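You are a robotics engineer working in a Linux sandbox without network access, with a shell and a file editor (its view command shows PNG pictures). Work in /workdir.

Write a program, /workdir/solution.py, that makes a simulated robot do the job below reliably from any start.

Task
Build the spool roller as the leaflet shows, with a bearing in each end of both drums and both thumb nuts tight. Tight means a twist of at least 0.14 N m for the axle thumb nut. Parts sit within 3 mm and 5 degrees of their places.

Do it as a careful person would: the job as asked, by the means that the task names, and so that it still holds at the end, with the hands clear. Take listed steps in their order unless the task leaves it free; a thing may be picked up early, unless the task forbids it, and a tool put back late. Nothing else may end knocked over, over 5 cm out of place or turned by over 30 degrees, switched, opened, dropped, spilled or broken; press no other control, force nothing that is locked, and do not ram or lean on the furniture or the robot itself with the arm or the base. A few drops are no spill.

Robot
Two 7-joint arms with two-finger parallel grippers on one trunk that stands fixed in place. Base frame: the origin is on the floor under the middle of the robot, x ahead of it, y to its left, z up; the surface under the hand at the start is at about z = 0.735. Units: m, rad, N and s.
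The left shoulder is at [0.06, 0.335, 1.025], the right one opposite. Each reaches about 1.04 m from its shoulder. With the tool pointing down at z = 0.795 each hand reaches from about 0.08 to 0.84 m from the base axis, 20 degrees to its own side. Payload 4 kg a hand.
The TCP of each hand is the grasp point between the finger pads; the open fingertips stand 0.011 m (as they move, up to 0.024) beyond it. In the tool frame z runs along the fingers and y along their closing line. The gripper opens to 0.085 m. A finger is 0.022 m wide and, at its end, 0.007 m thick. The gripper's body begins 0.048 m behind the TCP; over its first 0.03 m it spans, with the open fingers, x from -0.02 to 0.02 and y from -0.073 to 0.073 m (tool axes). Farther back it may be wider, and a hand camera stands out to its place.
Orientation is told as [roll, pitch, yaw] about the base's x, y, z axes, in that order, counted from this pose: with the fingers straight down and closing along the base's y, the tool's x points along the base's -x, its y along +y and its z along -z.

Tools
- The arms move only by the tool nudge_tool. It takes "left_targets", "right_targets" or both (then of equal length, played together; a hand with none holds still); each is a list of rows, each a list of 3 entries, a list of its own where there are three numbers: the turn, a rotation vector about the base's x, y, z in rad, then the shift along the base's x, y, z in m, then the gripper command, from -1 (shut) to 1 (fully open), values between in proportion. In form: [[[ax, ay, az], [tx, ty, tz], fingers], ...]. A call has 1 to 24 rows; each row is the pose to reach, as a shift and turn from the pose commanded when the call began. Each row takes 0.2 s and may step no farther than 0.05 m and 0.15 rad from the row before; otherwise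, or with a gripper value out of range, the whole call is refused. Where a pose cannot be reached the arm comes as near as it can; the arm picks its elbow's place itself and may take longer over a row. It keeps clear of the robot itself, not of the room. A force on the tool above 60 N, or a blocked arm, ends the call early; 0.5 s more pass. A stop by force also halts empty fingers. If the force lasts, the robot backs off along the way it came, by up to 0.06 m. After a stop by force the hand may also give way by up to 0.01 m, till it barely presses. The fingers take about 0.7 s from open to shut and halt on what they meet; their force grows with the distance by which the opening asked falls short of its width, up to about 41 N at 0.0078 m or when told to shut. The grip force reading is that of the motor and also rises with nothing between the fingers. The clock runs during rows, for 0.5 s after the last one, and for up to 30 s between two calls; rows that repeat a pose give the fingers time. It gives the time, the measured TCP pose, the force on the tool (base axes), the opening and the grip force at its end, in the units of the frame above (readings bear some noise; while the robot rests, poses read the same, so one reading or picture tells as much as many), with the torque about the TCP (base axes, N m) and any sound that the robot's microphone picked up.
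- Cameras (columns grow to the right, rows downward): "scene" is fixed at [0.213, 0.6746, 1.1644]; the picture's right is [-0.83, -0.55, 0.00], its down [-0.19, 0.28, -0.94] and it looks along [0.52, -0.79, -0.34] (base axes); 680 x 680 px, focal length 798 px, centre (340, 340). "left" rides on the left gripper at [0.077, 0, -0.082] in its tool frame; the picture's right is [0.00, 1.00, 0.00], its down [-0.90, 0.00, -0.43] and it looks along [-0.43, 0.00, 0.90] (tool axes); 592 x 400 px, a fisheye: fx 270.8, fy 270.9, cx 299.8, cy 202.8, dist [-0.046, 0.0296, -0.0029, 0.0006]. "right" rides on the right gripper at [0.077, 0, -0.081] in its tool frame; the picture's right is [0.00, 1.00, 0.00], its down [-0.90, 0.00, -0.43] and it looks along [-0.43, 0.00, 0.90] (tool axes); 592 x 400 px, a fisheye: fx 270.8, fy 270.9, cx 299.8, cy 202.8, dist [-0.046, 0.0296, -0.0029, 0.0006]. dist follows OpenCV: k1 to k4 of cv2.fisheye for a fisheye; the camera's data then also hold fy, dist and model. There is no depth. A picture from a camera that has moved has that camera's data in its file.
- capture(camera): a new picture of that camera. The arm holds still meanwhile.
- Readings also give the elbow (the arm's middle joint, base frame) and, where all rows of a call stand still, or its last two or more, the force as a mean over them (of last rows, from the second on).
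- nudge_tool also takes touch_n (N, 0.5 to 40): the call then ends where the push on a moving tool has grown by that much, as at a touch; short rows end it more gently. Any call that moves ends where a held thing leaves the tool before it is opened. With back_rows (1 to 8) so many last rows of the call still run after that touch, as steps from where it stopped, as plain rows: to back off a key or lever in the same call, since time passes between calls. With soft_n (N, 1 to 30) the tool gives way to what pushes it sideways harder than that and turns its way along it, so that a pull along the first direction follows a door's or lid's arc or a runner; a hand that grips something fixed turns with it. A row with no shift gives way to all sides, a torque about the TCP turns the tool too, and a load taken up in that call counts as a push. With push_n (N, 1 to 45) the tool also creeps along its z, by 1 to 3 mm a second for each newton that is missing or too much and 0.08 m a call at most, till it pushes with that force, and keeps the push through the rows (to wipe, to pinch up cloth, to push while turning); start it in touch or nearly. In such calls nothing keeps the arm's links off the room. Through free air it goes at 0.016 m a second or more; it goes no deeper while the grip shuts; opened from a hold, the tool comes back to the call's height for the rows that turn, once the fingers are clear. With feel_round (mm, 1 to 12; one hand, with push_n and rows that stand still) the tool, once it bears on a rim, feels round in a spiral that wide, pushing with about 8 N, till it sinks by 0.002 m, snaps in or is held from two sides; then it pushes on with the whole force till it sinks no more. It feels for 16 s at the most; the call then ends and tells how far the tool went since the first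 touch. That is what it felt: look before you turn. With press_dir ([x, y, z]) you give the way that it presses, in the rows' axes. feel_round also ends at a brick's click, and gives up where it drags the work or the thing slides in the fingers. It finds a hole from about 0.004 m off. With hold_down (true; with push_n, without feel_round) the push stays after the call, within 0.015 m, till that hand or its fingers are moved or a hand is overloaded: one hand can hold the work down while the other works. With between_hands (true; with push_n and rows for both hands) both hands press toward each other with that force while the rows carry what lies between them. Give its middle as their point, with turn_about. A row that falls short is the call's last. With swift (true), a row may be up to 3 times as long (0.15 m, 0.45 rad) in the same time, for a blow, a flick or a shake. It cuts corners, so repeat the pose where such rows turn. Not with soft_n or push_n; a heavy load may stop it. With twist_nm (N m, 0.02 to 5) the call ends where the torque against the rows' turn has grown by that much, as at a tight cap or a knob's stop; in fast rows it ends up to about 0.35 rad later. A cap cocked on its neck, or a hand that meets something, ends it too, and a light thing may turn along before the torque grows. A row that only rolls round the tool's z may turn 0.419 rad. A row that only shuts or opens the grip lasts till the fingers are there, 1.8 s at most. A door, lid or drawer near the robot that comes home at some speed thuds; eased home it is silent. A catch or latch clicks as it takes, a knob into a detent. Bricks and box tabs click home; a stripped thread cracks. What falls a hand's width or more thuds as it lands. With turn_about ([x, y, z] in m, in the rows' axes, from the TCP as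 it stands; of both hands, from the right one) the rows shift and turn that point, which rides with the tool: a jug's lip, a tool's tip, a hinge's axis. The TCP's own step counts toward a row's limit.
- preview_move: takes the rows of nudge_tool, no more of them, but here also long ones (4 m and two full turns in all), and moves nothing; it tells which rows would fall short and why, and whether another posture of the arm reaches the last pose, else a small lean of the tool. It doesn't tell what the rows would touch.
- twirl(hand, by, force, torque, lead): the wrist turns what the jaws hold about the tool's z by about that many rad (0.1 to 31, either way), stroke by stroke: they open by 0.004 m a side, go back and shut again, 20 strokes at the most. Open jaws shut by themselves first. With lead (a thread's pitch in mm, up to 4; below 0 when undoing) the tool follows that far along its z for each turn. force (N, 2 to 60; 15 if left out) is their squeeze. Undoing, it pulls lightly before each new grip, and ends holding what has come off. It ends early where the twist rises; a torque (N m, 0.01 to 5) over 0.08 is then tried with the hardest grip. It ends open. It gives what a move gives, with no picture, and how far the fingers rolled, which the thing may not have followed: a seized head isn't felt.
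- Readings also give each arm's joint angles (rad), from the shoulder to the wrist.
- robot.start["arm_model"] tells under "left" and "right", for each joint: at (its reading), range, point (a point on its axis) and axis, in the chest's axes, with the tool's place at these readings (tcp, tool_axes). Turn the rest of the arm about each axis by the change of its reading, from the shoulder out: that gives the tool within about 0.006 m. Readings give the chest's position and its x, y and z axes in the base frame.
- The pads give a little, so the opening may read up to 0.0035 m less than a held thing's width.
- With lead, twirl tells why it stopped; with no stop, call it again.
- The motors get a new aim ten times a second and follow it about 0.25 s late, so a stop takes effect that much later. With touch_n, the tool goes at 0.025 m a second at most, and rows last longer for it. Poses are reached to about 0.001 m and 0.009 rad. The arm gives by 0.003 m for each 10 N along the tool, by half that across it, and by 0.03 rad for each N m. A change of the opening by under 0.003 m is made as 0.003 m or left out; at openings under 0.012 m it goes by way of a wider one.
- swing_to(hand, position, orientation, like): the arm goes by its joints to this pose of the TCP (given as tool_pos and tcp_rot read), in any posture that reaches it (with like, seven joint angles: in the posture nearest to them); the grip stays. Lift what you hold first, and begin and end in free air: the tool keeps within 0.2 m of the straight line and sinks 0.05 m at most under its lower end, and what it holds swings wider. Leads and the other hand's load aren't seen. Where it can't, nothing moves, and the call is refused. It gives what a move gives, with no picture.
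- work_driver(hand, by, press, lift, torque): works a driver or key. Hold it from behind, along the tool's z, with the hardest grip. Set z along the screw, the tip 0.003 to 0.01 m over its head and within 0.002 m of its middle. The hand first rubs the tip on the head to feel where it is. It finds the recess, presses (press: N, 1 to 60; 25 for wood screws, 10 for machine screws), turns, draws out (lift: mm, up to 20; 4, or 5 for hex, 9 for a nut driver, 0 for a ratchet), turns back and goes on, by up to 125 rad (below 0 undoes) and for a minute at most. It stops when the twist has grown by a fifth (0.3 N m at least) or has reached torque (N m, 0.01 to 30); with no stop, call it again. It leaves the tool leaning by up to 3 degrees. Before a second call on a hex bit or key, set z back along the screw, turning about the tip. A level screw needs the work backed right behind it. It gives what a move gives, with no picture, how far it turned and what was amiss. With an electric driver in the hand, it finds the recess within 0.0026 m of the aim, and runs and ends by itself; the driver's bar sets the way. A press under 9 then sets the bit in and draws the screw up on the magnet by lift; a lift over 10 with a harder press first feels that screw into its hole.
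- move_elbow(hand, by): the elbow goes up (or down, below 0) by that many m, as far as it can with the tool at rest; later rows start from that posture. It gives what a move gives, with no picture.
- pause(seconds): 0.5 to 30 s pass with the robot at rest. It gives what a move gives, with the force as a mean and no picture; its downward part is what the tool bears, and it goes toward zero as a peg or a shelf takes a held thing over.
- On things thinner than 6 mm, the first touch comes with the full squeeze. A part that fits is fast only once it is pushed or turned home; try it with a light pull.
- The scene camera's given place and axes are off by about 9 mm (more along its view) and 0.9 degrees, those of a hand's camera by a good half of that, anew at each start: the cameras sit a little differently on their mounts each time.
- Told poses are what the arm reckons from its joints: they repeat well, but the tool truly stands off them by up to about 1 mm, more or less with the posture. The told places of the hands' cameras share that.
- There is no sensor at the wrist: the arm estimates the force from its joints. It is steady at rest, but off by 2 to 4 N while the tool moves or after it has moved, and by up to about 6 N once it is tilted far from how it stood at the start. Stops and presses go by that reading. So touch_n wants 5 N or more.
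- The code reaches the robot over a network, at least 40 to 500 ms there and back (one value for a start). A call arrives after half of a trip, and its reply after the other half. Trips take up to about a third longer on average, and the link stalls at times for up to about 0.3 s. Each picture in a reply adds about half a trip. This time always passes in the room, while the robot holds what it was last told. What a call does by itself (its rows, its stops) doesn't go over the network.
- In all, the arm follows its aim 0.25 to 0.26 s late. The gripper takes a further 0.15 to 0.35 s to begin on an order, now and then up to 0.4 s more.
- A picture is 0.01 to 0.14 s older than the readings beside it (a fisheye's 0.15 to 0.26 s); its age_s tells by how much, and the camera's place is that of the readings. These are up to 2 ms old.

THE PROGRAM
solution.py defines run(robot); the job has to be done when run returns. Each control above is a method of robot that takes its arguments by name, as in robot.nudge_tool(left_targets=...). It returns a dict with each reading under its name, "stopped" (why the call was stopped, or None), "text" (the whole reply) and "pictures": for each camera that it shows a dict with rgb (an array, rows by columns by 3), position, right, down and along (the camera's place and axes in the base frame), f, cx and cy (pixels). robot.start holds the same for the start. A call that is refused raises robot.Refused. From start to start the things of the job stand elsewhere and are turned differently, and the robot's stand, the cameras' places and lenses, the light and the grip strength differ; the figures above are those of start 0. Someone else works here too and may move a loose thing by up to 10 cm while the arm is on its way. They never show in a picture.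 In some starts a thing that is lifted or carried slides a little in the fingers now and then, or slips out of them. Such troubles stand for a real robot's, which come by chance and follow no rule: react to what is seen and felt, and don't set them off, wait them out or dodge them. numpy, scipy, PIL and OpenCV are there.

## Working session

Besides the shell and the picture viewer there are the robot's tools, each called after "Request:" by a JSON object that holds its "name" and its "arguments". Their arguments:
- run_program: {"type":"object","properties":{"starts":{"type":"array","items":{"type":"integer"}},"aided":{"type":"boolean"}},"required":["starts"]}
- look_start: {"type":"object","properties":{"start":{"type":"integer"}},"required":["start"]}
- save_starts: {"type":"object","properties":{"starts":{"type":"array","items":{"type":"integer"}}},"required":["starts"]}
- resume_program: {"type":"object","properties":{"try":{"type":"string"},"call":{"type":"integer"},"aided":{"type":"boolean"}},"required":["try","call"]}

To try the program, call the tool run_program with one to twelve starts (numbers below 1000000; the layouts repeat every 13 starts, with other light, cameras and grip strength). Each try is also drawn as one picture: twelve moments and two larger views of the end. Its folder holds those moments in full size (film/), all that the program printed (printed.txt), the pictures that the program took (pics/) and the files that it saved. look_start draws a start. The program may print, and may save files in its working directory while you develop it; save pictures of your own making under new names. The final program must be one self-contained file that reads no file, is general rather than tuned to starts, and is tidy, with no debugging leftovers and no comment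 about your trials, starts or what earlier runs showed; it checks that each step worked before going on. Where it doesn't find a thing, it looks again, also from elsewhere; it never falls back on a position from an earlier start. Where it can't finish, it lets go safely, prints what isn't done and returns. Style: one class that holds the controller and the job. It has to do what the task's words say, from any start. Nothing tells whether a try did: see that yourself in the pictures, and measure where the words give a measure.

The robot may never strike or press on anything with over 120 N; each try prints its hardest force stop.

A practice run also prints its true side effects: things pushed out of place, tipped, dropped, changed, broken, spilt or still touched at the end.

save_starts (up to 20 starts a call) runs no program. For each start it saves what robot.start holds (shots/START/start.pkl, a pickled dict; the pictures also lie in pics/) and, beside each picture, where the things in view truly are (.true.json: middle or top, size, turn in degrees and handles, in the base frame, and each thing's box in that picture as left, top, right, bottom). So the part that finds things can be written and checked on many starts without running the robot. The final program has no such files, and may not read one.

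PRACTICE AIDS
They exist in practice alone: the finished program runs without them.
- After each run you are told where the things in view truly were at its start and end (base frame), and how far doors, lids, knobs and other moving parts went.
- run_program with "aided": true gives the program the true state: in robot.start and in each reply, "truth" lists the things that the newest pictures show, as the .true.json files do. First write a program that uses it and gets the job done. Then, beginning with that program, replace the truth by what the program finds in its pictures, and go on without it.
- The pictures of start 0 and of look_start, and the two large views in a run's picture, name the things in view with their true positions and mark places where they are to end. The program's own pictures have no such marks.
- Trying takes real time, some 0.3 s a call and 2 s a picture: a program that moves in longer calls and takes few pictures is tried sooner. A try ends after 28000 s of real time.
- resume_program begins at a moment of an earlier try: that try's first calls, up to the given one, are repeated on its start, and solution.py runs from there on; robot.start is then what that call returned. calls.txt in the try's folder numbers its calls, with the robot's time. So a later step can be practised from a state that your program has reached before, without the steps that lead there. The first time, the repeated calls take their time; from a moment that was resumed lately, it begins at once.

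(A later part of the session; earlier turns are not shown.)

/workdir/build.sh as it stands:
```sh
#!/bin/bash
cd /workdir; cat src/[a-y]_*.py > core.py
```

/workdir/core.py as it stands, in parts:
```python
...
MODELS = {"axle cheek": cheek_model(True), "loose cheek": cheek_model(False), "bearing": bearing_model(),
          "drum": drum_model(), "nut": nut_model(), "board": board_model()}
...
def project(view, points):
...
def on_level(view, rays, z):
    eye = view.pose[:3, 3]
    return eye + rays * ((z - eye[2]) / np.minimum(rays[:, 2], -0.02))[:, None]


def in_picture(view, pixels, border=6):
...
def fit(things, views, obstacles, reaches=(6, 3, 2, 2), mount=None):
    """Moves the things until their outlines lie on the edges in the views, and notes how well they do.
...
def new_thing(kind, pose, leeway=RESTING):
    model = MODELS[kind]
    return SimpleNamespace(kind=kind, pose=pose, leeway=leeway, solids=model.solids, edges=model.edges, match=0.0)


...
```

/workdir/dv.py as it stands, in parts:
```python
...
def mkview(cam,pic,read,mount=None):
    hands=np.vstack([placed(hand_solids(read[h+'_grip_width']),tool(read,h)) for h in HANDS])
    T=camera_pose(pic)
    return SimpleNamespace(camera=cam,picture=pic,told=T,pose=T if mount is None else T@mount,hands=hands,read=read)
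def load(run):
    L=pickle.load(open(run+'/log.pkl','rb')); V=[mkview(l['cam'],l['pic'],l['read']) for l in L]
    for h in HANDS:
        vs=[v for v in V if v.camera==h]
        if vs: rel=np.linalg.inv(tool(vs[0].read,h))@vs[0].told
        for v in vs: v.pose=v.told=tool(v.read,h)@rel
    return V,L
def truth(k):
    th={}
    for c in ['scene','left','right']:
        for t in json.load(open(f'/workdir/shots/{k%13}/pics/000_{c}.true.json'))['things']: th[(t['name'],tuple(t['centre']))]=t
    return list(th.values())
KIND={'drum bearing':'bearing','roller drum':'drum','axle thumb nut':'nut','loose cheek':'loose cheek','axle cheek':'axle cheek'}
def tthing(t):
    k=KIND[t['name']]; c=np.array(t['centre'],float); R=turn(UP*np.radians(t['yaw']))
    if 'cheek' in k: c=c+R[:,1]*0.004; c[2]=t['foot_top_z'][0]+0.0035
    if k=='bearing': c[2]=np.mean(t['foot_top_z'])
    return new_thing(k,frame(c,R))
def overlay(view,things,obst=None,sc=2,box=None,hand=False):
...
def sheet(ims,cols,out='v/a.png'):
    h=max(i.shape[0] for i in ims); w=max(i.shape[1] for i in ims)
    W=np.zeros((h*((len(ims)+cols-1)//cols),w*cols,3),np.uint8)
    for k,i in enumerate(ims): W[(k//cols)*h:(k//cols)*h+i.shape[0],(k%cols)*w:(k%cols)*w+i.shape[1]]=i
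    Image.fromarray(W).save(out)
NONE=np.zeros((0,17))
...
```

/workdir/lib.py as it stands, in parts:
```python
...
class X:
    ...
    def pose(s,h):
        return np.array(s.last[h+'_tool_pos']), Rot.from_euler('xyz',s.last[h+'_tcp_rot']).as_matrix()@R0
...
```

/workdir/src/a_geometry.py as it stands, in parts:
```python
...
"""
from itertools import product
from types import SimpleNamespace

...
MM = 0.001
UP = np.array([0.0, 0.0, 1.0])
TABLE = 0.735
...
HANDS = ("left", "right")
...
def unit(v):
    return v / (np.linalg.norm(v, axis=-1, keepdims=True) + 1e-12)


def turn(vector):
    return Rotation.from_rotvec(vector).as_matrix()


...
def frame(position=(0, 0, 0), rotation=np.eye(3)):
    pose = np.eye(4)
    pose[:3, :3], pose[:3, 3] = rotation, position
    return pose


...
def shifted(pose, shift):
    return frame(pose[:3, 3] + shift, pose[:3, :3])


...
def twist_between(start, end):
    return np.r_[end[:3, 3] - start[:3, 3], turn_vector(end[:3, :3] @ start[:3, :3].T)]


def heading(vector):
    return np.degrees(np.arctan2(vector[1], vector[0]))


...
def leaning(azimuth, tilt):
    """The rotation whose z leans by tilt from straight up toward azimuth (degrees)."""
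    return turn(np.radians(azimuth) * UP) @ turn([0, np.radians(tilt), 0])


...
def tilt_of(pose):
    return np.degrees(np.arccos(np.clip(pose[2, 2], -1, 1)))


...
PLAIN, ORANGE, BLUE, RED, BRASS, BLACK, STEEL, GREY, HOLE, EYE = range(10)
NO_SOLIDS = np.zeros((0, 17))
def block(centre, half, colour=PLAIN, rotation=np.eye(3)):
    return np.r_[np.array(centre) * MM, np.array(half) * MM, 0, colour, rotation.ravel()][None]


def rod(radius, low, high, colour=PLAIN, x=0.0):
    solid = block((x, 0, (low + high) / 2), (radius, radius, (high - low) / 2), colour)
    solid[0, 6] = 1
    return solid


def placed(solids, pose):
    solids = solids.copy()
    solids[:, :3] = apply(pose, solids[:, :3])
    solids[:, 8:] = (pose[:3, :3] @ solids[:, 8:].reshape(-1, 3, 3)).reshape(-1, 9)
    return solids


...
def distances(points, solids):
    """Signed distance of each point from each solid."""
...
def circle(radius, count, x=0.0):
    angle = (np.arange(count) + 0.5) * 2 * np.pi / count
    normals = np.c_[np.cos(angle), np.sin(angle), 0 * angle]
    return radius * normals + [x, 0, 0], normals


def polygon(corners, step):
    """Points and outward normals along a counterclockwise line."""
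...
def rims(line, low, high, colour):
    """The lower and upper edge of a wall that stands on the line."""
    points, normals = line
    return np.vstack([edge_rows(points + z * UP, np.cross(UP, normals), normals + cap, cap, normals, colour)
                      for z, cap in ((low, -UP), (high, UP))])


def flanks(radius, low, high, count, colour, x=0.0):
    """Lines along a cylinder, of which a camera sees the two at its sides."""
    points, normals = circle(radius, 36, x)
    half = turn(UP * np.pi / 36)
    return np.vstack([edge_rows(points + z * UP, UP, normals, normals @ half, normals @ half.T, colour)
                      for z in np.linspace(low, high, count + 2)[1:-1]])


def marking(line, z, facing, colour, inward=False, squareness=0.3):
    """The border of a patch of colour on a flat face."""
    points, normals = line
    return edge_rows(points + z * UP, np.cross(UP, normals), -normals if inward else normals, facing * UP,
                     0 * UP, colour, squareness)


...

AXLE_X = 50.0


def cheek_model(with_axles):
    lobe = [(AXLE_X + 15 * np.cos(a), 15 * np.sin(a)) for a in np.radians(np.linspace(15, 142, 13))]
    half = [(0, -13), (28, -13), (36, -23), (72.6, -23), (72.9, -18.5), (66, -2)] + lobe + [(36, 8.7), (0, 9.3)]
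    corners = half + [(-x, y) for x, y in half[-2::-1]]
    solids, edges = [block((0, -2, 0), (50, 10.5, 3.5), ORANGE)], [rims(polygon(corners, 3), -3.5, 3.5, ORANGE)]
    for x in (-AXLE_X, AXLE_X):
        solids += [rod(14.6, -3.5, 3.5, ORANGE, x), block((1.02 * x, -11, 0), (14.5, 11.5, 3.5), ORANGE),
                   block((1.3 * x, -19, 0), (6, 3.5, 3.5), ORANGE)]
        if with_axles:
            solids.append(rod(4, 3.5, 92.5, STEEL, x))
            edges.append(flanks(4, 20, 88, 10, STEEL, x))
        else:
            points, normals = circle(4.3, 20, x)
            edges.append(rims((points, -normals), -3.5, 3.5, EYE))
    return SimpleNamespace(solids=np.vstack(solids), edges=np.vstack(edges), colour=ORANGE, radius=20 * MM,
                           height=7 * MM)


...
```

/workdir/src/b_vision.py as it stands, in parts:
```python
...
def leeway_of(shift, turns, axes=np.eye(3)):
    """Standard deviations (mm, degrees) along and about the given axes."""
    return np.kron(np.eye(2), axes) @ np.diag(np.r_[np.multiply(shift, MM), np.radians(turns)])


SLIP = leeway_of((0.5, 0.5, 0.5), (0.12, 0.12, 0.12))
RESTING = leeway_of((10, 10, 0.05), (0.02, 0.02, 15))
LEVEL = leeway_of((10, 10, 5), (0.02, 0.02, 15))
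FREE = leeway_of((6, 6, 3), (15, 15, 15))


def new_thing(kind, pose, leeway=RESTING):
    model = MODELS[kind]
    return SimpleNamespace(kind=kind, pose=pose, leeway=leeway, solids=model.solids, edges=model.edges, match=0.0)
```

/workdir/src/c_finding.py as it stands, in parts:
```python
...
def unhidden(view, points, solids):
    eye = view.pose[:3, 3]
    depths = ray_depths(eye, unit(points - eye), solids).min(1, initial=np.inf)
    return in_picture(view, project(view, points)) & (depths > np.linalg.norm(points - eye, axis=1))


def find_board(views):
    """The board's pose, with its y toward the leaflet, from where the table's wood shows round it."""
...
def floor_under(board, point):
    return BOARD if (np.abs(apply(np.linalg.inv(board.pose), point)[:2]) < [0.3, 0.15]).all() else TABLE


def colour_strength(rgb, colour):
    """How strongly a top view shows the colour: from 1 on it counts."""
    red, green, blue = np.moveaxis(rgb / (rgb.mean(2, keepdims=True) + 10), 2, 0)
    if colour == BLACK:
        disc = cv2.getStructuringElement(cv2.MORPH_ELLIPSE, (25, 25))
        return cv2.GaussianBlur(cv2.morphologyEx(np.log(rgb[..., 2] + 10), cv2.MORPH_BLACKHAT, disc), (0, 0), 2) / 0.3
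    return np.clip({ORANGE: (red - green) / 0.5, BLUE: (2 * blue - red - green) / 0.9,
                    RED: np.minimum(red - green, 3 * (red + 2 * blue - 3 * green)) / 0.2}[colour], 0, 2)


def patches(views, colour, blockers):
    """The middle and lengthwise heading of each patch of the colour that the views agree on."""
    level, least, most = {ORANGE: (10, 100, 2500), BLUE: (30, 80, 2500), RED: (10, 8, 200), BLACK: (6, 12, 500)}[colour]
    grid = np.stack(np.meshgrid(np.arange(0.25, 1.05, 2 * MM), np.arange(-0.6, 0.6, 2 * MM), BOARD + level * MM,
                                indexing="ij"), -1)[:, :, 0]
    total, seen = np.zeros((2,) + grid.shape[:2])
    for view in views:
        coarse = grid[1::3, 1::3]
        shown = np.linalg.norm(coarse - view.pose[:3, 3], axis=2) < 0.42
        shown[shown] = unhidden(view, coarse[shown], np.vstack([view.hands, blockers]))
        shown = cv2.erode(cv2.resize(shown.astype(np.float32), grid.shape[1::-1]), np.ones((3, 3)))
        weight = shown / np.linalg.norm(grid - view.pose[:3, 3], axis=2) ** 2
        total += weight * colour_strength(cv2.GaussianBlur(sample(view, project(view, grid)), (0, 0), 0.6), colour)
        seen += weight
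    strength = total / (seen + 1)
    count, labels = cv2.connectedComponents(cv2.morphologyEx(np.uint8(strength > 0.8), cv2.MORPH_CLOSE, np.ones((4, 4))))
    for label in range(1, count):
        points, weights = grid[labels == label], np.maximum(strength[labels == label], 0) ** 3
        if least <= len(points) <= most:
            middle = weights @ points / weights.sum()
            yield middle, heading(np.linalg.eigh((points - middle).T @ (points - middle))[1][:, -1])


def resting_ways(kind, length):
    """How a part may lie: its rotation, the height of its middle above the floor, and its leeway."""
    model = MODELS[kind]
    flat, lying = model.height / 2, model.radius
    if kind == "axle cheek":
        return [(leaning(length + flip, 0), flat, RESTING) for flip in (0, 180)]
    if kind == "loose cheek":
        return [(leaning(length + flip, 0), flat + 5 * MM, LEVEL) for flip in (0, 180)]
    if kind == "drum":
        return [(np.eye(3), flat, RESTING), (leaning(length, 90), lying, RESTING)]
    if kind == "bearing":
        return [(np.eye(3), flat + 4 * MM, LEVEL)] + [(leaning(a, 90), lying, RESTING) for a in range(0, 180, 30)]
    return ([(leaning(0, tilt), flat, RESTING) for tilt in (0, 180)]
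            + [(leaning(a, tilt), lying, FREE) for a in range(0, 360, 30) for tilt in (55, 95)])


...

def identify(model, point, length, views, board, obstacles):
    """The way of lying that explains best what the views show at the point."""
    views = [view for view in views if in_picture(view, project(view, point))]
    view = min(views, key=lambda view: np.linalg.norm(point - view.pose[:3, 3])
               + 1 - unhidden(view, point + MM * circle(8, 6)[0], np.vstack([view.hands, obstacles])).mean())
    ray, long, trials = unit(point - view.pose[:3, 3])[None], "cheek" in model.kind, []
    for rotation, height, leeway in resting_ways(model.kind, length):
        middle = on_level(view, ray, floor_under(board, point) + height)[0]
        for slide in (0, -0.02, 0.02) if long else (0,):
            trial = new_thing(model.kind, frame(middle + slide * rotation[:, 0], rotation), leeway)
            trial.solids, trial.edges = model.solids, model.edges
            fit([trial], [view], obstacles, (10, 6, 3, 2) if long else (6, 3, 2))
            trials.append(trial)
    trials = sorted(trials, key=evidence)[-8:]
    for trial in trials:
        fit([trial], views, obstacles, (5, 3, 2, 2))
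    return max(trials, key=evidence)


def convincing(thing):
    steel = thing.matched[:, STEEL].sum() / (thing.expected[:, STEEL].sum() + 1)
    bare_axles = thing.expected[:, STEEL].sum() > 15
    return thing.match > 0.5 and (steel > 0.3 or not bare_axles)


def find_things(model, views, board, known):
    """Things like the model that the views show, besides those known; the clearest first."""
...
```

View /workdir/v/a.png

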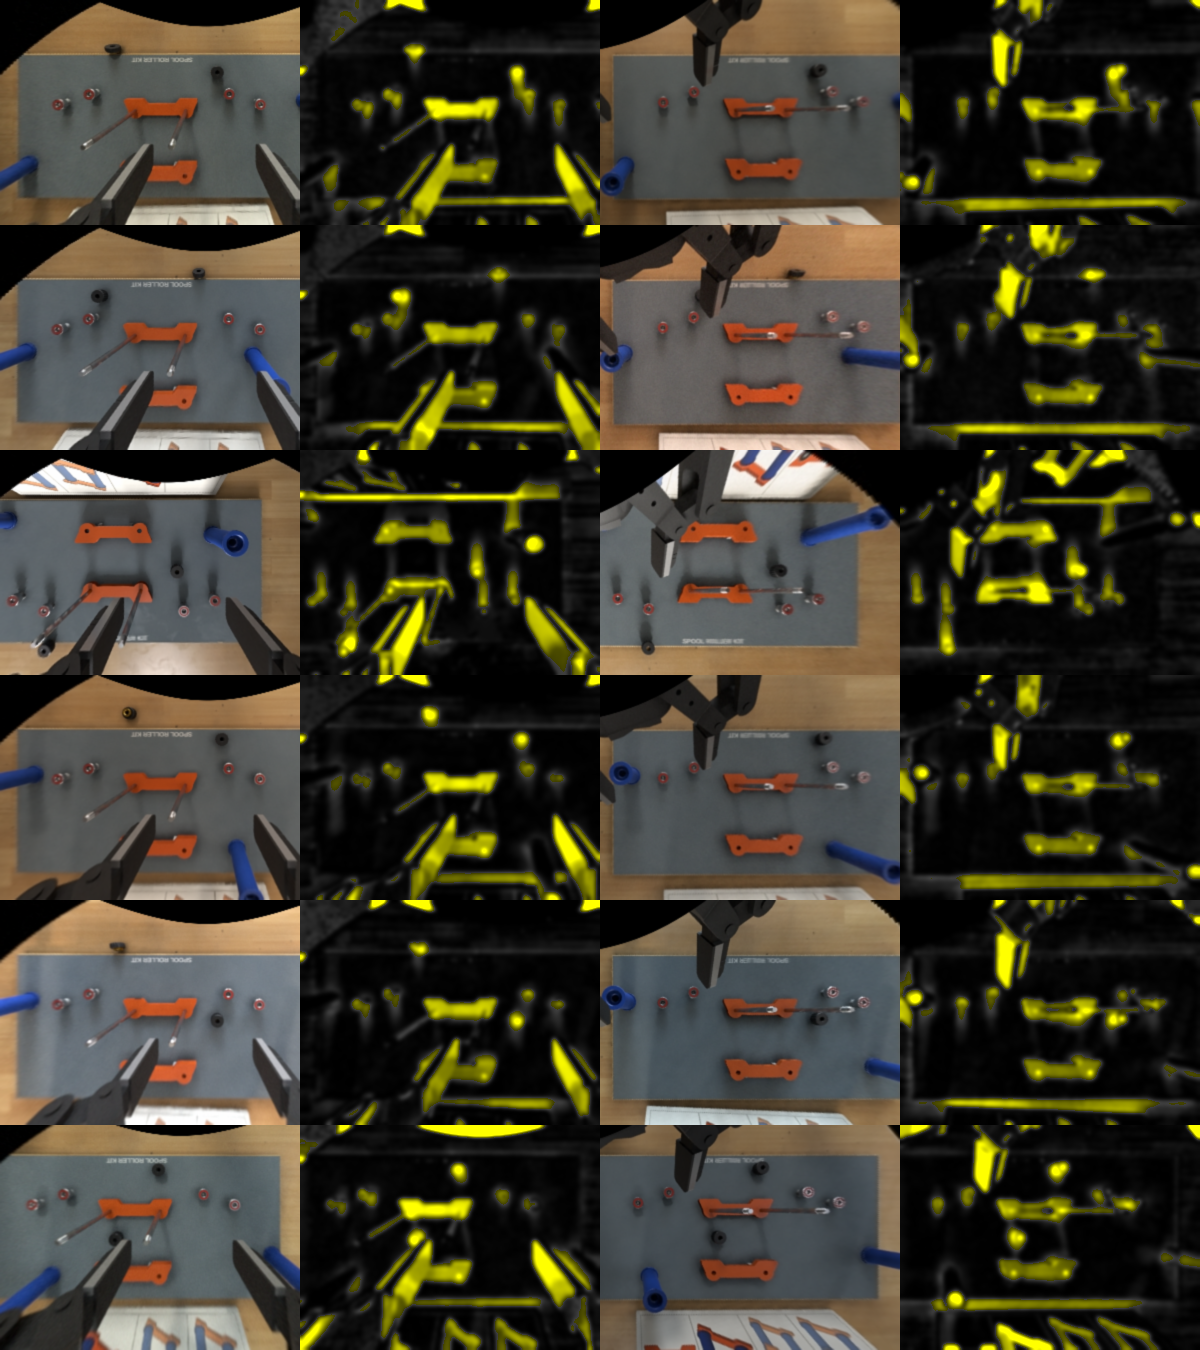

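```bash
cd /workdir && python - <<'E'
s=open('src/c_finding.py').read()
s=s.replace("np.log(rgb[..., 2] + 10), cv2.MORPH_BLACKHAT, disc), (0, 0), 2) / 0.3","np.log(rgb.max(2) + 10), cv2.MORPH_BLACKHAT, disc), (0, 0), 3) / 0.3")
s=s.replace("BLACK: (6, 12, 500)","BLACK: (6, 1, 9)")
s=s.replace("""    strength = total / (seen + 1)
""","""    strength = total / (seen + 1)
    if colour == BLACK:
        strength *= strength >= cv2.dilate(strength, np.ones((9, 9)))
""")
a=s.index("def identify("); b=s.index("def convincing")
s=s[:a]+'''def identify(model, point, length, views, board, obstacles):
    """The way of lying that explains best what the views show at the point."""
    def remoteness(view):
        shown = unhidden(view, point + MM * circle(14, 8)[0], np.vstack([view.hands, obstacles])).mean()
        return np.linalg.norm(point - view.pose[:3, 3]) + 1 - shown

    views = sorted(views, key=remoteness)[:4]
    ray, long = unit(point - views[0].pose[:3, 3])[None], "cheek" in model.kind
    reach = max(4, round((12 if long else 6) * MM * views[0].picture["f"] / np.linalg.norm(point - views[0].pose[:3, 3])))
    floors = {floor_under(board, point + offset) for offset in MM * circle(20, 8)[0]}
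    trials = []
    for (rotation, height, leeway), floor in product(resting_ways(model.kind, length), floors):
        middle = on_level(views[0], ray, floor + height)[0]
        offsets = np.outer((-20, 20), rotation[:, 0]) if long else circle(7, 5 * (abs(rotation[2, 2]) > 0.9))[0]
        for offset in [0, *offsets]:
            trial = new_thing(model.kind, frame(middle + offset * MM, rotation), leeway)
            trial.solids, trial.edges = model.solids, model.edges
            fit([trial], views[:1], obstacles, (reach, reach // 2, 3, 2))
            trials.append(trial)
    trials = sorted(trials, key=evidence)[-10:]
    for trial in trials:
        fit([trial], views[::-1], obstacles, (5, 3, 2, 2))
    return max(trials, key=evidence)


'''+s[b:]
open('src/c_finding.py','w').write(s)
s=open('src/a_geometry.py').read()
s=s.replace("angle = (np.arange(count) + 0.5) * 2 * np.pi / count","angle = np.linspace(0, 2 * np.pi, 2 * count + 1)[1::2]")
open('src/a_geometry.py','w').write(s)
E
./build.sh; python t11.py | awk '/^(axle|loose|drum|bearing|nut)/{k=$1} k=="nut" || !/^    0.[789].*tilt 0 \/ 0/'
```

```text
== 26 [0.707  0.0204 0.7459] 0.14194175734573206 0.7763399230059304
axle cheek 1.5s rejected 1 [0.37]
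loose cheek 1.4s rejected 1 [0.9]
drum 1.5s rejected 0 []
    0.67 ev 57 err [ -0.7  11.7 -11. ] tilt 0 / 0 az 154 yaw 1 
bearing 2.4s rejected 4 [0.52 0.65 0.66]/workdir/core.py:560: RuntimeWarning: invalid value encountered in divide
  middle = weights @ points / weights.sum()
Traceback (most recent call last):
  File "/workdir/t11.py", line 18, in <module>
    t0=time.time(); F=find_things(new_thing(kind,np.eye(4)),vs,b,known); known+=F
                      ~~~~~~~~~~~^^^^^^^^^^^^^^^^^^^^^^^^^^^^^^^^^^^^^^
  File "/workdir/core.py", line 623, in find_things
    for point, length in patches(views, MODELS[model.kind].colour, blockers):
                         ~~~~~~~^^^^^^^^^^^^^^^^^^^^^^^^^^^^^^^^^^^^^^^^^^^^
  File "/workdir/core.py", line 561, in patches
    yield middle, heading(np.linalg.eigh((points - middle).T @ (points - middle))[1][:, -1])
                          ~~~~~~~~~~~~~~^^^^^^^^^^^^^^^^^^^^^^^^^^^^^^^^^^^^^^^^^
numpy.linalg.LinAlgError: Eigenvalues did not converge
```

```bash
cd /workdir && sed -i 's/cv2.MORPH_CLOSE, np.ones((4, 4))/cv2.MORPH_CLOSE, np.ones((5, 5))/; s/for offset in MM \* circle(20, 8)\[0\]}/for offset in circle(15 * MM + model.height \/ 2, 8)[0]}/' src/c_finding.py && python - <<'E'
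s=open('/workdir/src/c_finding.py').read()
s=s.replace("circle(15 * MM + model.height / 2, 8)","circle(15 * MM + MODELS[model.kind].height / 2, 8)")
open('/workdir/src/c_finding.py','w').write(s)
E
./build.sh; python t11.py | awk '/^(axle|loose|drum|bearing|nut)/{k=$1} k=="nut" || !/^    0.[789].*tilt 0 \/ 0/'
```

```text
== 26 [0.707  0.0204 0.7459] 0.14194175734573206 0.7763399230059304
axle cheek 1.8s rejected 1 [0.38]
loose cheek 1.5s rejected 1 [0.89]
drum 1.6s rejected 0 []
bearing 2.5s rejected 4 [0.52 0.53 0.58]
nut 14.9s rejected 22 [0.66 0.73 0.84]
    0.87 ev 86 err [ 0.3  0.9 -0. ] tilt 0 / 0 az 131 yaw 9 
    0.74 ev 58 err [ 0.6  0.1 -1.1] tilt 61 / 61 az 169 yaw -169 
    0.59 ev 5 err [ 60.  205.9  -6.2] tilt 90 / 0 az 16 yaw 163 
== 27 [0.7064 0.0182 0.7459] 0.06614983102054209 0.8077227859413851
axle cheek 2.5s rejected 3 [0.   0.01 0.41]
loose cheek 2.4s rejected 3 [0.   0.   0.92]
drum 1.9s rejected 0 []
bearing 2.6s rejected 1 [0.67]
nut 15.0s rejected 17 [0.73 0.75 0.76]
    0.88 ev 90 err [ 0.2 -0.3  0.6] tilt 2 / 0 az 171 yaw -156 
    0.84 ev 85 err [ 0.1 -0.5  0.7] tilt 51 / 51 az -178 yaw -175 
== 30 [ 0.695  -0.0711  0.7459] -179.9210668211862 0.7453373901146731
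axle cheek 1.7s rejected 1 [0.51]
loose cheek 1.8s rejected 1 [0.86]
drum 1.9s rejected 0 []
bearing 2.4s rejected 0 []
nut 14.1s rejected 20 [0.42 0.46 0.78]
    0.84 ev 82 err [ 1.1 -0.7 -0. ] tilt 0 / 0 az -9 yaw -14 
    0.86 ev 79 err [-0.2  0.8  0. ] tilt 0 / 0 az -20 yaw 1 
== 32 [0.7062 0.0177 0.7459] 0.1032413007442366 0.7648214710294085
axle cheek 1.7s rejected 1 [0.43]
loose cheek 1.9s rejected 1 [0.94]
drum 2.2s rejected 0 []
bearing 2.7s rejected 1 [0.66]
nut 10.2s rejected 14 [0.63 0.71 0.76]
    0.82 ev 98 err [-0.4 -0.   0. ] tilt 180 / 180 az -76 yaw -177 
    0.88 ev 90 err [-0.1 -0.1  0.6] tilt 2 / 0 az 170 yaw -115 
== 33 [0.7075 0.0172 0.7459] 0.05195104904713838 0.7798395528693848
axle cheek 1.6s rejected 1 [0.42]
loose cheek 1.7s rejected 1 [0.92]
drum 1.8s rejected 0 []
bearing 2.6s rejected 2 [0.54 0.69]
nut 11.9s rejected 19 [0.74 0.79 0.81]
    0.91 ev 92 err [ 0.8 -1.3 -0. ] tilt 0 / 0 az -145 yaw -1 
    0.84 ev 71 err [ 0.2 -0.4  0.4] tilt 87 / 90 az -171 yaw -160 
    0.52 ev 7 err [ 311.2 -110.7    5.9] tilt 54 / 90 az -1 yaw -28 
== 37 [ 0.6578 -0.0315  0.7459] 0.050736830490007795 0.7687722051182319
axle cheek 1.5s rejected 1 [0.41]
loose cheek 1.6s rejected 1 [0.91]
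drum 1.7s rejected 0 []
bearing 2.8s rejected 2 [0.59 0.69]
nut 13.7s rejected 17 [0.72 0.75 0.8 ]
    0.93 ev 98 err [ 0.6 -0.3  0.6] tilt 2 / 0 az -151 yaw 116 
    0.88 ev 88 err [1.3 0.  0. ] tilt 0 / 0 az 150 yaw 4 
```

```bash
cd /workdir && for k in 26 30 33; do echo == $k; grep -v "^{" runs/012_start$k/printed.txt | cut -c1-150 | sed 's/ F \[.*//' ; done | head -120
```

```text
== 26
err [ 0.5 -0.1  0.3] [ 0.002 -0.002  0.003] left t 2.7 p [0.6505 0.1099 0.8853]
err [ 0.1 -0.1  0.2] [0.004 0.004 0.005] left t 6.3 p [0.6501 0.1099 0.8852]
[0.077, 1.021, -0.773, 0.939, 0.649, 1.393, 1.23] [0.416, 0.3101, 1.249]
err [ 0.3 -0.1  0.4] [-0.001 -0.002  0.008] left t 9.9 p [0.6503 0.1099 0.8854]
[0.147, 0.96, -0.539, 0.956, 0.449, 1.323, 0.101] [0.4, 0.2861, 1.2691]
err [-0.1  0.3 -0.2] [-0.004  0.     0.005] left t 13.6 p [0.6499 0.1103 0.8848]
[0.237, 0.918, -0.286, 0.965, 0.232, 1.285, -1.005] [0.385, 0.257, 1.2822]
err [-0.4 -0.1  0.4] [ 0.001  0.004 -0.002] left t 17.0 p [0.6849 0.0838 0.8956]
[0.229, 0.675, -0.237, 1.66, 0.744, 0.23, -0.696] [0.316, 0.2759, 1.3539]
err [-0.5 -0.2  1.1] [-0. -0.  0.] left t 19.7 p [0.6548 0.2237 0.9063]
[-0.22, 0.585, -0.459, 1.868, 0.744, 0.138, -0.45] [0.2829, 0.3859, 1.3771]
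err [-0.3  0.4  0.5] [-0.    -0.     0.001] left t 22.3 p [0.582  0.1363 0.8957]
err [-0.2 -0.   0.9] [-0.001  0.    -0.001] left t 24.5 p [0.5821 0.1359 0.8161]
err [ 0.3 -0.3  0.4] [-0.002  0.006 -0.002] left t 27.2 p [0.5273 0.1433 0.7953]
[0.949, 1.042, 0.482, 2.489, -0.182, -1.183, -0.56] [0.277, 0.0371, 1.2349]
err [ 0.2 -0.2  0.8] [-0.002  0.    -0.   ] left t 31.4 p [0.5932 0.1318 0.8198]
err [-0.6 -0.3  0.9] [-0.004 -0.001 -0.   ] left t 33.8 p [0.5924 0.1317 0.9099]
err [0.3 0.3 0.3] [-0.    -0.002  0.003] left t 35.6 p [0.6299 0.3514 0.9482]
err [ 0.   0.2 -0.3] [ 0.    -0.002  0.002] right t 38.2 p [ 0.65   -0.0698  0.8847]
err [-0.5  0.4  0.1] [-0.001 -0.004 -0.   ] right t 41.9 p [ 0.6495 -0.0696  0.8851]
[0.201, 1.014, -0.616, 0.867, 0.525, 1.381, 1.253] [0.4088, -0.2657, 1.25]
err [0.  0.3 0.6] [ 0.001 -0.002  0.   ] right t 45.5 p [ 0.65   -0.0697  0.8856]
[0.271, 0.974, -0.393, 0.873, 0.332, 1.342, 0.122] [0.3959, -0.243, 1.2629]
err [-0.1 -0.3  0.2] [ 0.     0.    -0.002] right t 49.1 p [ 0.6499 -0.0703  0.8852]
[0.365, 0.949, -0.127, 0.874, 0.106, 1.323, -0.988] [0.3811, -0.213, 1.2711]
err [ 0.1 -0.7 -0.3] [-0.004 -0.005  0.003] right t 52.5 p [ 0.6854 -0.0446  0.8949]
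[0.396, 0.691, -0.099, 1.607, 0.581, 0.234, -0.627] [0.309, -0.232, 1.3502]
err [-0.3 -0.1  0. ] [-0.003 -0.004  0.001] right t 55.3 p [ 0.655  -0.184   0.9052]
[-0.014, 0.567, -0.297, 1.859, 0.6, 0.11, -0.412] [0.2838, -0.3388, 1.381]
err [-0.2 -0.4  0.5] [ 0.    -0.001 -0.001] right t 57.9 p [ 0.5351 -0.0833  0.8957]
err [-0.4 -0.4  0.1] [-0.001 -0.002 -0.002] right t 60.1 p [ 0.5349 -0.0833  0.8153]
err [0.3 0.  0. ] [-0.001  0.003 -0.002] right t 62.7 p [ 0.4803 -0.0906  0.7889]
[1.377, 1.138, 0.672, 2.484, -0.293, -0.986, -0.834] [0.141, 0.045, 1.198]
err [0.2 0.  0.7] [ 0.003 -0.005  0.   ] right t 66.6 p [ 0.5462 -0.079   0.8197]
err [-0.4  0.3 -0.4] [ 0.    -0.002  0.   ] right t 69.0 p [ 0.5456 -0.0787  0.9086]
err [-0.7 -0.5  0.2] [0.001 0.001 0.003] right t 71.0 p [ 0.6289 -0.3116  0.9481]
== 30
err [-0.1 -0.9 -0.1] [ 0.     0.002 -0.002] left t 6.3 p [0.6599 0.0391 0.8849]
err [-0.1 -0.4 -0.1] [-0.001  0.004  0.002] left t 10.2 p [0.6599 0.0396 0.8849]
[0.162, 1.288, -1.433, 0.695, 1.283, 1.702, 1.065] [0.4591, 0.276, 1.1481]
err [-0.4 -0.5  0.2] [ 0.003 -0.003  0.002] left t 14.1 p [0.6596 0.0395 0.8852]
[0.164, 1.255, -1.321, 0.705, 1.18, 1.656, -0.148] [0.4541, 0.2748, 1.162]
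err [0.3 0.1 0. ] [-0.002 -0.001 -0.   ] left t 18.0 p [0.6603 0.0401 0.885 ]
[0.169, 1.232, -1.246, 0.703, 1.11, 1.63, -1.349] [0.4512, 0.273, 1.1702]
err [0.1 0.3 0.4] [ 0.004 -0.004 -0.001] left t 21.7 p [ 0.6934 -0.0058  0.8956]
[-0.026, 1.107, -1.216, 1.459, 1.672, 0.984, -1.194] [0.4329, 0.3503, 1.218]
err [-0.6 -0.  -0.2] [ 0.002 -0.003  0.001] left t 24.8 p [0.7227 0.1339 0.905 ]
[-0.351, 1.087, -1.278, 1.56, 1.611, 0.881, -0.981] [0.4041, 0.466, 1.2262]
err [-0.1 -0.2  0.3] [ 0.002 -0.003  0.001] left t 27.4 p [0.6792 0.0557 0.8955]
err [-0.2 -0.6  0. ] [-0.003  0.001 -0.001] left t 30.7 p [0.6974 0.2605 0.9479]
err [-0.6 -0.6  0.1] [-0.002  0.    -0.002] right t 36.8 p [ 0.6594 -0.1506  0.8851]
err [0.1 0.1 0.5] [0.001 0.003 0.002] right t 40.9 p [ 0.6601 -0.1499  0.8855]
[0.314, 0.89, 0.063, 0.986, -0.052, 1.269, 1.663] [0.3728, -0.2338, 1.2889]
err [ 0.  -0.6 -0.6] [ 0.002  0.001 -0.006] right t 44.8 p [ 0.66   -0.1506  0.8844]
[0.429, 0.899, 0.337, 0.998, -0.274, 1.283, 0.564] [0.3629, -0.1979, 1.285]
err [0.  0.5 0.1] [-0.003 -0.003  0.   ] right t 48.7 p [ 0.66   -0.1495  0.8851]
[0.536, 0.932, 0.606, 1.005, -0.489, 1.328, -0.541] [0.3558, -0.162, 1.272]
err [ 0.2 -0.3  0.7] [-0.004 -0.002 -0.001] right t 52.5 p [ 0.6935 -0.1342  0.8959]
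[0.325, 0.641, 0.068, 1.702, -0.463, 0.173, 0.496] [0.3009, -0.2551, 1.362]
err [ 0.1 -0.2 -0.2] [-0.001  0.001 -0.001] right t 55.4 p [ 0.7234 -0.2741  0.905 ]
[-0.124, 0.656, -0.169, 1.646, -0.447, 0.264, 0.768] [0.313, -0.367, 1.359]
err [ 0.8 -0.7 -0.5] [-0.001  0.004 -0.001] right t 58.3 p [ 0.8321 -0.2096  0.8947]
err [ 0.2  0.3 -0.6] [-0.001  0.002 -0.002] right t 62.3 p [ 0.6978 -0.4008  0.9473]
== 33
err [0.4 0.1 1. ] [ 0.    -0.001  0.001] left t 2.6 p [0.6504 0.1101 0.886 ]
err [ 0.3 -0.1 -0.1] [-0.001  0.003  0.   ] left t 6.2 p [0.6503 0.1099 0.8849]
[0.234, 0.923, -0.298, 0.956, 0.244, 1.293, 1.436] [0.3868, 0.2579, 1.2801]
err [0.7 0.  0.4] [ 0.002 -0.001  0.004] left t 9.7 p [0.6507 0.11   0.8854]
[0.342, 0.902, -0.035, 0.963, 0.03, 1.278, 0.326] [0.3731, 0.225, 1.2859]
err [-0.1  0.1  0.2] [ 0.     0.004 -0.   ] left t 13.5 p [0.6499 0.1101 0.8852]
[0.447, 0.904, 0.227, 0.969, -0.185, 1.292, -0.775] [0.3609, 0.192, 1.284]
err [0.  0.1 0.5] [0.002 0.001 0.001] left t 17.2 p [0.6853 0.084  0.8957]
[0.391, 0.658, 0.012, 1.665, 0.087, 0.178, -0.119] [0.3001, 0.2369, 1.358]
err [0.1 0.9 0.2] [ 0.002 -0.001  0.001] left t 19.8 p [0.6554 0.2248 0.9054]
[-0.12, 0.559, -0.314, 1.874, 0.147, 0.099, 0.113] [0.279, 0.362, 1.3831]
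err [0.2 0.5 0.3] [ 0.001 -0.001  0.001] left t 22.1 p [0.6765 0.1384 0.8955]
err [-0.6 -0.1  0.4] [-0.007 -0.001 -0.002] left t 25.1 p [0.629  0.351  0.9483]
err [ 0.5 -0.2  0.4] [ 0.002 -0.002  0.   ] right t 27.1 p [ 0.6505 -0.0702  0.8854]
err [-0.3  0.4 -0.1] [-0.001  0.002  0.002] right t 30.7 p [ 0.6497 -0.0696  0.8849]
[0.283, 0.974, -0.36, 0.867, 0.302, 1.344, 1.361] [0.3948, -0.2389, 1.263]
err [-0.3  0.8 -0.5] [-0.     0.004 -0.004] right t 34.2 p [ 0.6497 -0.0692  0.8845]
[0.374, 0.949, -0.108, 0.871, 0.091, 1.328, 0.239] [0.38, -0.21, 1.2701]
err [-0.1  0.6  0.4] [ 0.003 -0.001 -0.004] right t 37.8 p [ 0.6499 -0.0694  0.8854]
[0.466, 0.941, 0.143, 0.885, -0.122, 1.323, -0.876] [0.367, -0.1822, 1.2717]
err [ 0.3 -0.7 -0.1] [-0.003 -0.001 -0.001] right t 41.1 p [ 0.6856 -0.0446  0.8951]
[0.48, 0.686, 0.037, 1.609, 0.213, 0.211, -0.305] [0.2991, -0.212, 1.3501]
err [ 0.3 -0.2 -0.2] [ 0.    -0.    -0.001] right t 43.8 p [ 0.6556 -0.1841  0.905 ]
[0.031, 0.56, -0.232, 1.855, 0.258, 0.103, -0.089] [0.2819, -0.3289, 1.3821]
err [-0.2 -0.2 -0.4] [ 0.002  0.    -0.002] right t 46.5 p [ 0.5301 -0.0731  0.8948]
err [ 0.4  0.5 -0.7] [ 0.    -0.    -0.001] right t 48.7 p [ 0.5307 -0.0724  0.8145]
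err [ 0.1 -0.3 -0.4] [ 0.002  0.004 -0.005] right t 51.4 p [ 0.4751 -0.0809  0.7885]
[1.285, 1.065, 0.494, 2.468, -0.44, -1.018, -0.637] [0.17, 0.0232, 1.2257]
err [-0.2  0.6  0.2] [ 0.005 -0.003  0.   ] right t 55.1 p [ 0.5408 -0.0684  0.8192]
err [-0.2 -0.1  0. ] [-0.002  0.002  0.   ] right t 57.6 p [ 0.5408 -0.0691  0.909 ]
err [ 0.1 -0.2  0.4] [-0.002 -0.002  0.001] right t 59.9 p [ 0.6297 -0.3113  0.9483]
```

```bash
cd /workdir && python - <<'E'
s=open('src/a_geometry.py').read()
a=s.index("def cheek_model(")
s=s[:a]+'''def model(solids, edges, colour, radius, height, stand=0.0):
    """Stand is the height of the peg or supports on which the kit holds the part."""
    return SimpleNamespace(solids=np.vstack(solids), edges=np.vstack(edges), colour=colour, radius=radius * MM,
                           height=height * MM, stand=stand * MM)


def cheek_model(with_axles):
    lobe = [(AXLE_X + 15 * np.cos(a), 15 * np.sin(a)) for a in np.radians(np.linspace(15, 142, 13))]
    half = [(0, -13), (28, -13), (36, -23), (72.6, -23), (72.9, -18.5), (66, -2)] + lobe + [(36, 8.7), (0, 9.3)]
    corners = half + [(-x, y) for x, y in half[-2::-1]]
    solids, edges = [block((0, -2, 0), (50, 10.5, 3.5), ORANGE)], [rims(polygon(corners, 3), -3.5, 3.5, ORANGE)]
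    for x in (-AXLE_X, AXLE_X):
        solids += [rod(14.6, -3.5, 3.5, ORANGE, x), block((1.02 * x, -11, 0), (14.5, 11.5, 3.5), ORANGE),
                   block((1.3 * x, -19, 0), (6, 3.5, 3.5), ORANGE)]
        if with_axles:
            solids.append(rod(4, 3.5, AXLE_TIP, STEEL, x))
            edges.append(flanks(4, 20, 88, 10, STEEL, x))
        else:
            points, normals = circle(4.3, 20, x)
            edges.append(rims((points, -normals), -3.5, 3.5, EYE))
    return model(solids, edges, ORANGE, 20, 7, 0 if with_axles else 9)


def bearing_model():
    edges = [marking(circle(radius, 28), 3.5 * end, end, RED, inward)
             for end in (-1, 1) for radius, inward in ((9.3, False), (6.1, True))]
    return model([rod(11, -3.5, 3.5)], edges, RED, 11, 7, 7)


def drum_model():
    solids = [rod(15, -37, 37, BLUE), rod(18, -37, -34, BLUE), rod(18, 34, 37, BLUE)]
    edges = [rims(circle(18, 40), -37, -34, BLUE), rims(circle(18, 40), 34, 37, BLUE), flanks(15, -34, 34, 14, BLUE)]
    return model(solids, edges, BLUE, 18, 74)


def nut_model():
    edges = [rims(circle(12.2, 32), -2.5, 7, BLACK), flanks(12.2, -2.5, 7, 3, BLACK),
             marking(circle(4, 16), 7, 1, HOLE), marking(circle(4, 10), -7, -1, HOLE, squareness=0.6),
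             rims(circle(7.5, 24), -7, -2.5, BRASS), flanks(7.5, -7, -2.5, 2, BRASS)]
    return model([rod(12.2, -2.5, 7, BLACK), rod(7.5, -7, -2.5, BRASS)], edges, BLACK, 12.2, 14)


def board_model():
    line = polygon([(-300, -150), (300, -150), (300, 150), (-300, 150), (-300, -150)], 15)
    return model([block((0, 0, -5.5), (300, 150, 5.5))], [marking(line, 0, 1, GREY, squareness=0.1)], GREY, 0, 11)


MODELS = {"axle cheek": cheek_model(True), "loose cheek": cheek_model(False), "drum": drum_model(),
          "bearing": bearing_model(), "nut": nut_model(), "board": board_model()}
STANDS = {"bearing": np.vstack([rod(4, -3.5, 0.5), rod(8, -10.5, -3.5)]),
          "loose cheek": np.vstack([block((x, -2, -8), (5, 14, 4.5)) for x in (-27, 27)])}
LEAFLET = block((0, 240, 115), (225, 25, 150), PLAIN, turn([np.radians(-25), 0, 0]))
TABLE_TOP = block((700, 0, TABLE / MM - 50), (900, 1200, 50))

# The leaflet's steps: the part, its places along the axle cheek, and the height of its middle above the cheek's.
STEPS = (("lower bearing", "bearing", (-AXLE_X, AXLE_X), 7.0),
         ("drum", "drum", (-AXLE_X, AXLE_X), 41.5),
         ("upper bearing", "bearing", (-AXLE_X, AXLE_X), 76.0),
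         ("loose cheek", "loose cheek", (0.0,), 83.0),
         ("thumb nut", "nut", (-AXLE_X, AXLE_X), 94.0))
'''
s=s.replace("AXLE_X = 50.0\n","AXLE_X = 50.0\nAXLE_TIP = 92.5\n")
s=s.replace("from itertools import product\n","from functools import lru_cache\nfrom itertools import product\n")
open('src/a_geometry.py','w').write(s)

s=open('src/b_vision.py').read()
a=s.index("RESTING = ")
s=s[:a]+'''RESTING = leeway_of((10, 10, 0.05), (0.02, 0.02, 15))
LEVEL = leeway_of((10, 10, 4), (0.02, 0.02, 15))
FREE = leeway_of((6, 6, 3), (15, 15, 15))
ON_AXLE = leeway_of((0.3, 0.3, 5), (0.2, 0.2, 0.2))
MOUNTING = leeway_of((5, 5, 5), (0.5, 0.5, 0.5))


def new_thing(kind, pose=None, leeway=RESTING):
    """A thing whose pose is None isn't known to be anywhere."""
    return SimpleNamespace(kind=kind, pose=pose, leeway=leeway, match=0.0, **vars(MODELS[kind]))


def copy_of(thing, **changes):
    return SimpleNamespace(**{**vars(thing), **changes})
'''
open('src/b_vision.py','w').write(s)

s=open('src/c_finding.py').read()
a=s.index("def resting_ways(")
s=s[:a]+'''def resting_ways(part, length):
    """How a part may lie: its rotation, the height of its middle above the floor, and its leeway."""
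    flat = (part.height + part.stand) / 2
    if part.colour == ORANGE:
        return [(leaning(length + flip, 0), flat, LEVEL) for flip in (0, 180)]
    if part.kind == "drum":
        return [(np.eye(3), flat, LEVEL), (leaning(length, 90), part.radius, LEVEL)]
    level = [(leaning(0, tilt), flat, LEVEL) for tilt in ((0, 180) if part.kind == "nut" else (0,))]
    return level + [(leaning(azimuth, tilt), part.radius, FREE) for azimuth in range(0, 360, 30) for tilt in (50, 92)]


def evidence(thing):
    return thing.matched.sum() - 0.5 * thing.expected.sum()


def all_solids(things):
    return np.vstack([NO_SOLIDS] + [placed(thing.solids, thing.pose) for thing in things if thing.pose is not None])


def is_level(pose):
    return abs(pose[2, 2]) > np.cos(np.radians(14))


def identify(part, point, length, views, board, obstacles):
    """The part, lying in the way that explains best what the views show at the point."""
    def remoteness(view):
        shown = unhidden(view, point + MM * circle(14, 8)[0], np.vstack([view.hands, obstacles])).mean()
        return np.linalg.norm(point - view.pose[:3, 3]) + 1 - shown

    views = sorted(views, key=remoteness)[:4]
    sight, long = point - views[0].pose[:3, 3], part.colour == ORANGE
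    reach = max(4, round((12 if long else 6) * MM * views[0].picture["f"] / np.linalg.norm(sight)))
    floors = {floor_under(board, point + offset) for offset in circle(15 * MM + part.height / 2, 8)[0]}
    trials = []
    for (rotation, height, leeway), floor in product(resting_ways(part, length), floors):
        middle = on_level(views[0], unit(sight)[None], floor + height)[0]
        offsets = np.outer((-20, 20), rotation[:, 0]) if long else circle(7, 5 * (leeway is LEVEL))[0]
        for offset in [0, *offsets]:
            trials.append(copy_of(part, pose=frame(middle + offset * MM, rotation), leeway=leeway))
            fit(trials[-1:], views[:1], obstacles, (reach, reach // 2, 3, 2))
    trials = sorted(trials, key=evidence)
    trials = [trial for leeway in (LEVEL, FREE) for trial in [t for t in trials if t.leeway is leeway][-4:]]
    for trial in trials:
        fit([trial], views[::-1], obstacles, (6, 3, 2, 2))
    return max((trial for trial in trials if trial.leeway is LEVEL or not is_level(trial.pose)), key=evidence)


def settle(thing, board):
    """Puts a level thing at the nearest height at which it can rest."""
    if thing.leeway is LEVEL:
        rest = floor_under(board, thing.pose[:3, 3]) + (thing.height / 2 if is_level(thing.pose) else thing.radius)
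        gap = min(rest - thing.pose[2, 3], rest + thing.stand - thing.pose[2, 3], key=abs)
        thing.pose, thing.leeway = shifted(thing.pose, gap * UP * (abs(gap) < 20 * MM)), RESTING


def convincing(thing):
    axles = thing.expected[:, STEEL].sum()
    return thing.match > 0.5 and evidence(thing) > 5 and (axles < 15 or thing.matched[:, STEEL].sum() > 0.3 * axles)


def find_things(part, views, board, known):
    """Things like the part that the views show, besides those known; the clearest first."""
    found = []
    for point, length in patches(views, part.colour, np.vstack([all_solids(known), placed(LEAFLET, board.pose)])):
        obstacles = all_solids(known + found)
        if distances(point[None], obstacles).min(initial=1) > 6 * MM:
            thing = identify(part, point, length, views, board, obstacles)
            if convincing(thing) and distances(thing.pose[None, :3, 3], obstacles).min(initial=1) > 3 * MM:
                found.append(thing)
    return sorted(found, key=evidence, reverse=True)


def camera_correction(views, board):
    """How the camera truly sits on its mount, from views of the same parts from several sides."""
    for seed in views:
        things = []
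        for kind in ("axle cheek", "loose cheek", "drum", "bearing"):
            things += [thing for thing in find_things(new_thing(kind), [seed], board, things) if thing.leeway is LEVEL]
        if not any(thing.colour == ORANGE for thing in things):
            continue
        ordered = sorted(views, key=lambda view: np.linalg.norm(twist_between(seed.pose, view.pose)[3:]))
        correction = np.eye(4)
        for count in range(2, len(views) + 3):
            if count > len(views):
                for thing in things:
                    settle(thing, board)
            corrected = [copy_of(view, pose=view.pose @ correction) for view in ordered[:count]]
            correction = correction @ fit(things, corrected, NO_SOLIDS, (14, 8, 4, 2) if count <= len(views) else (3, 2),
                                          MOUNTING)
        if max(thing.match for thing in things if thing.colour == ORANGE) > 0.7:
            return correction
    return None
'''
open('src/c_finding.py','w').write(s)
E
./build.sh; cat > t13.py <<'E'
from dv import *
import sys
M=pickle.load(open('mounts.pkl','rb'))
for k in (26,27,30,32,33,37):
    V,L=load(f'runs/012_start{k}')
    s=pickle.load(open(f'runs/012_start{k}/start.pkl','rb'))
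    b=find_board([mkview(c,p,s) for c,p in s['pictures'].items()])
    vs=[]
    for h in HANDS:
        w=[v for v in V if v.camera==h][:6]
        t0=time.time(); c=camera_correction(w,b)
        print(k,h,'%.1fs'%(time.time()-t0),twist_between(np.eye(4),c)*1e3,twist_between(M[(k,h)],c)*1e3)
        for v in w: v.pose=v.pose@c
        vs+=w
    fit([b],vs,NONE,(25,12,6,3,2))
    known=[]; T=[t for t in truth(k) if t['name'] in KIND]; t0=time.time()
    for kind in ('axle cheek','loose cheek','drum','bearing','nut'):
        F=find_things(new_thing(kind),vs,b,known); known+=F
        for f in F:
            t=min([t for t in T if KIND[t['name']]==kind],key=lambda t:np.linalg.norm(t['centre']-f.pose[:3,3]))
            e=(f.pose-tthing(t).pose)[:3,3]*1e3
            if kind=='nut' or np.abs(e).max()>1.5 or f.match<0.7: print('    ',kind,'%.2f ev %.0f'%(f.match,evidence(f)),'err',np.round(e,1),'tilt %.0f / %d az %.0f'%(tilt_of(f.pose),t['tilt'],heading(f.pose[:3,2])))
    print('   found',len(known),'%.1fs'%(time.time()-t0))
E
python t13.py
```

```text
26 left 6.6s [ 1.708  -1.8238  2.9168  7.3641 -1.9125  0.5678] [-0.2746  0.0203 -0.4395  0.7728  0.8655 -2.2229]
26 right 7.9s [ -1.4763 -10.9782   0.6289  -2.8536  -7.1829   2.6862] [ 0.4856 -0.2382 -0.1962 -0.1712 -2.1012  4.4146]
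     drum 0.95 ev 140 err [-0.4  1.9 -0.4] tilt 0 / 0 az -172
     bearing 0.97 ev 111 err [ 0.2  1.6 -0.6] tilt 0 / 0 az -94
     nut 0.90 ev 91 err [ 0.2  0.8 -0.2] tilt 0 / 0 az 159
     nut 0.78 ev 63 err [ 0.2  0.5 -0.8] tilt 60 / 61 az 169
     nut 0.72 ev 7 err [ 59.7 206.7  -6.2] tilt 90 / 0 az 18
   found 11 24.3s
27 left 4.4s [ 0.1639 -5.1574  3.3732 -1.5718 -3.0578 -5.2431] [ 0.0499 -0.1249 -0.1742  0.3238 -0.6594  1.3693]
27 right 4.5s [  4.6701   1.1878  -2.6122  -3.1444 -12.1301   8.9308] [ 0.047   0.228   0.0666  1.2255 -0.1778  1.7904]
     nut 0.85 ev 91 err [-0.2 -0.5  0.4] tilt 51 / 51 az -178
     nut 0.89 ev 90 err [-0.  -0.2 -0.2] tilt 0 / 0 az 174
     nut 0.67 ev 12 err [199.9 143.   -0.5] tilt 180 / 0 az 60
   found 11 21.2s
30 left 4.7s [-7.0412 -1.1908  3.5953 -0.1228  5.7069  1.5267] [-0.3674  0.0644 -0.0893  0.3816  1.4574 -0.3566]
30 right 4.0s [  1.1746  -1.8254  -7.2443   6.4061  -3.2985 -10.6695] [ 0.0298  0.0308 -0.4804  0.4341 -0.2051 -2.1778]
     nut 0.87 ev 88 err [ 1.  -0.7 -0.3] tilt 0 / 0 az 3
     nut 0.88 ev 86 err [-0.2  0.8 -0.3] tilt 0 / 0 az -28
   found 10 25.9s
32 left 4.6s [ 1.2621  1.3882 -3.197   3.3494 -0.2273  7.1869] [-0.1176 -0.0132 -0.4604 -0.0892  0.2814  0.3628]
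32 right 3.7s [ -3.1921  -1.93   -15.2965   6.1511  -0.908  -11.4126] [-0.1678 -0.3128 -0.2404 -0.8069  0.0171  1.0061]
     nut 0.94 ev 99 err [-0.4  0.   0.4] tilt 0 / 0 az 167
   found 9 15.4s
33 left 4.3s [-0.6343  1.3073 -8.1154  4.3841 -0.4855  7.2802] [-0.3269 -0.1228 -0.4813  0.0134  1.0484 -0.0005]
33 right 5.4s [-0.4738 -5.0385  7.903  -5.1311  7.7384 -0.9098] [ 0.0732 -0.0885 -0.2973  0.1101 -0.1876  2.1543]
     drum 0.93 ev 121 err [ 1.6  0.  -0.7] tilt 0 / 0 az -172
     nut 0.92 ev 94 err [ 0.8 -1.1 -0.3] tilt 0 / 0 az 82
     nut 0.86 ev 77 err [ 0.2 -0.1  0.6] tilt 88 / 90 az -170
     nut 0.52 ev 8 err [ 310.7 -104.5    7.2] tilt 52 / 90 az 0
   found 11 22.2s
37 left 4.6s [-1.4951  5.2728  8.6162 -2.0589  4.664  14.5509] [ 0.0293 -0.2006 -0.8505 -0.9532 -0.3206  2.5445]
37 right 4.3s [ 2.6035  1.801   1.9271  0.8965  2.8261 -3.419 ] [-0.1611  0.0503 -0.2807  0.3482  0.601  -0.3724]
     drum 0.92 ev 121 err [ 3.   0.3 -0.3] tilt 0 / 0 az -138
     bearing 0.98 ev 111 err [ 1.5 -0.1 -0.2] tilt 0 / 0 az 95
     bearing 0.96 ev 108 err [ 1.7 -0.3 -0. ] tilt 0 / 0 az -29
     nut 0.95 ev 100 err [0.2 0.3 1.3] tilt 0 / 0 az 177
     nut 0.90 ev 91 err [1.  0.1 0.2] tilt 0 / 0 az 144
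   found 10 19.5s
```

```bash
cd /workdir && cat > t14.py <<'E'
from dv import *
M=pickle.load(open('mounts.pkl','rb'))
k=32
V,L=load(f'runs/012_start{k}')
s=pickle.load(open(f'runs/012_start{k}/start.pkl','rb'))
b=find_board([mkview(c,p,s) for c,p in s['pictures'].items()])
vs=[]
for h in HANDS:
    w=[v for v in V if v.camera==h][:6]
    for v in w: v.pose=v.pose@M[(k,h)]
    vs+=w
fit([b],vs,NONE,(25,12,6,3,2))
ims=[]
for p,l in patches(vs,BLACK,placed(LEAFLET,b.pose)):
    if p[0]<0.56:
        t=identify(new_thing('nut'),p,l,vs,b,NONE); print(p,t.pose[:3,3],tilt_of(t.pose),t.match,evidence(t))
        if abs(p[1]+0.05)<0.03:
            for v in vs:
                uv=project(v,t.pose[:3,3])
                if in_picture(v,uv,20): ims.append(overlay(v,[t],sc=6,box=(uv[0]-20,uv[1]-20,uv[0]+20,uv[1]+20)))
sheet(ims,5)
E
python t14.py
```

```text
[ 0.538 -0.046  0.752] [ 0.53   -0.0493  0.7451] 111.32328053778365 0.35961914700386527 -25.99731315821535
```

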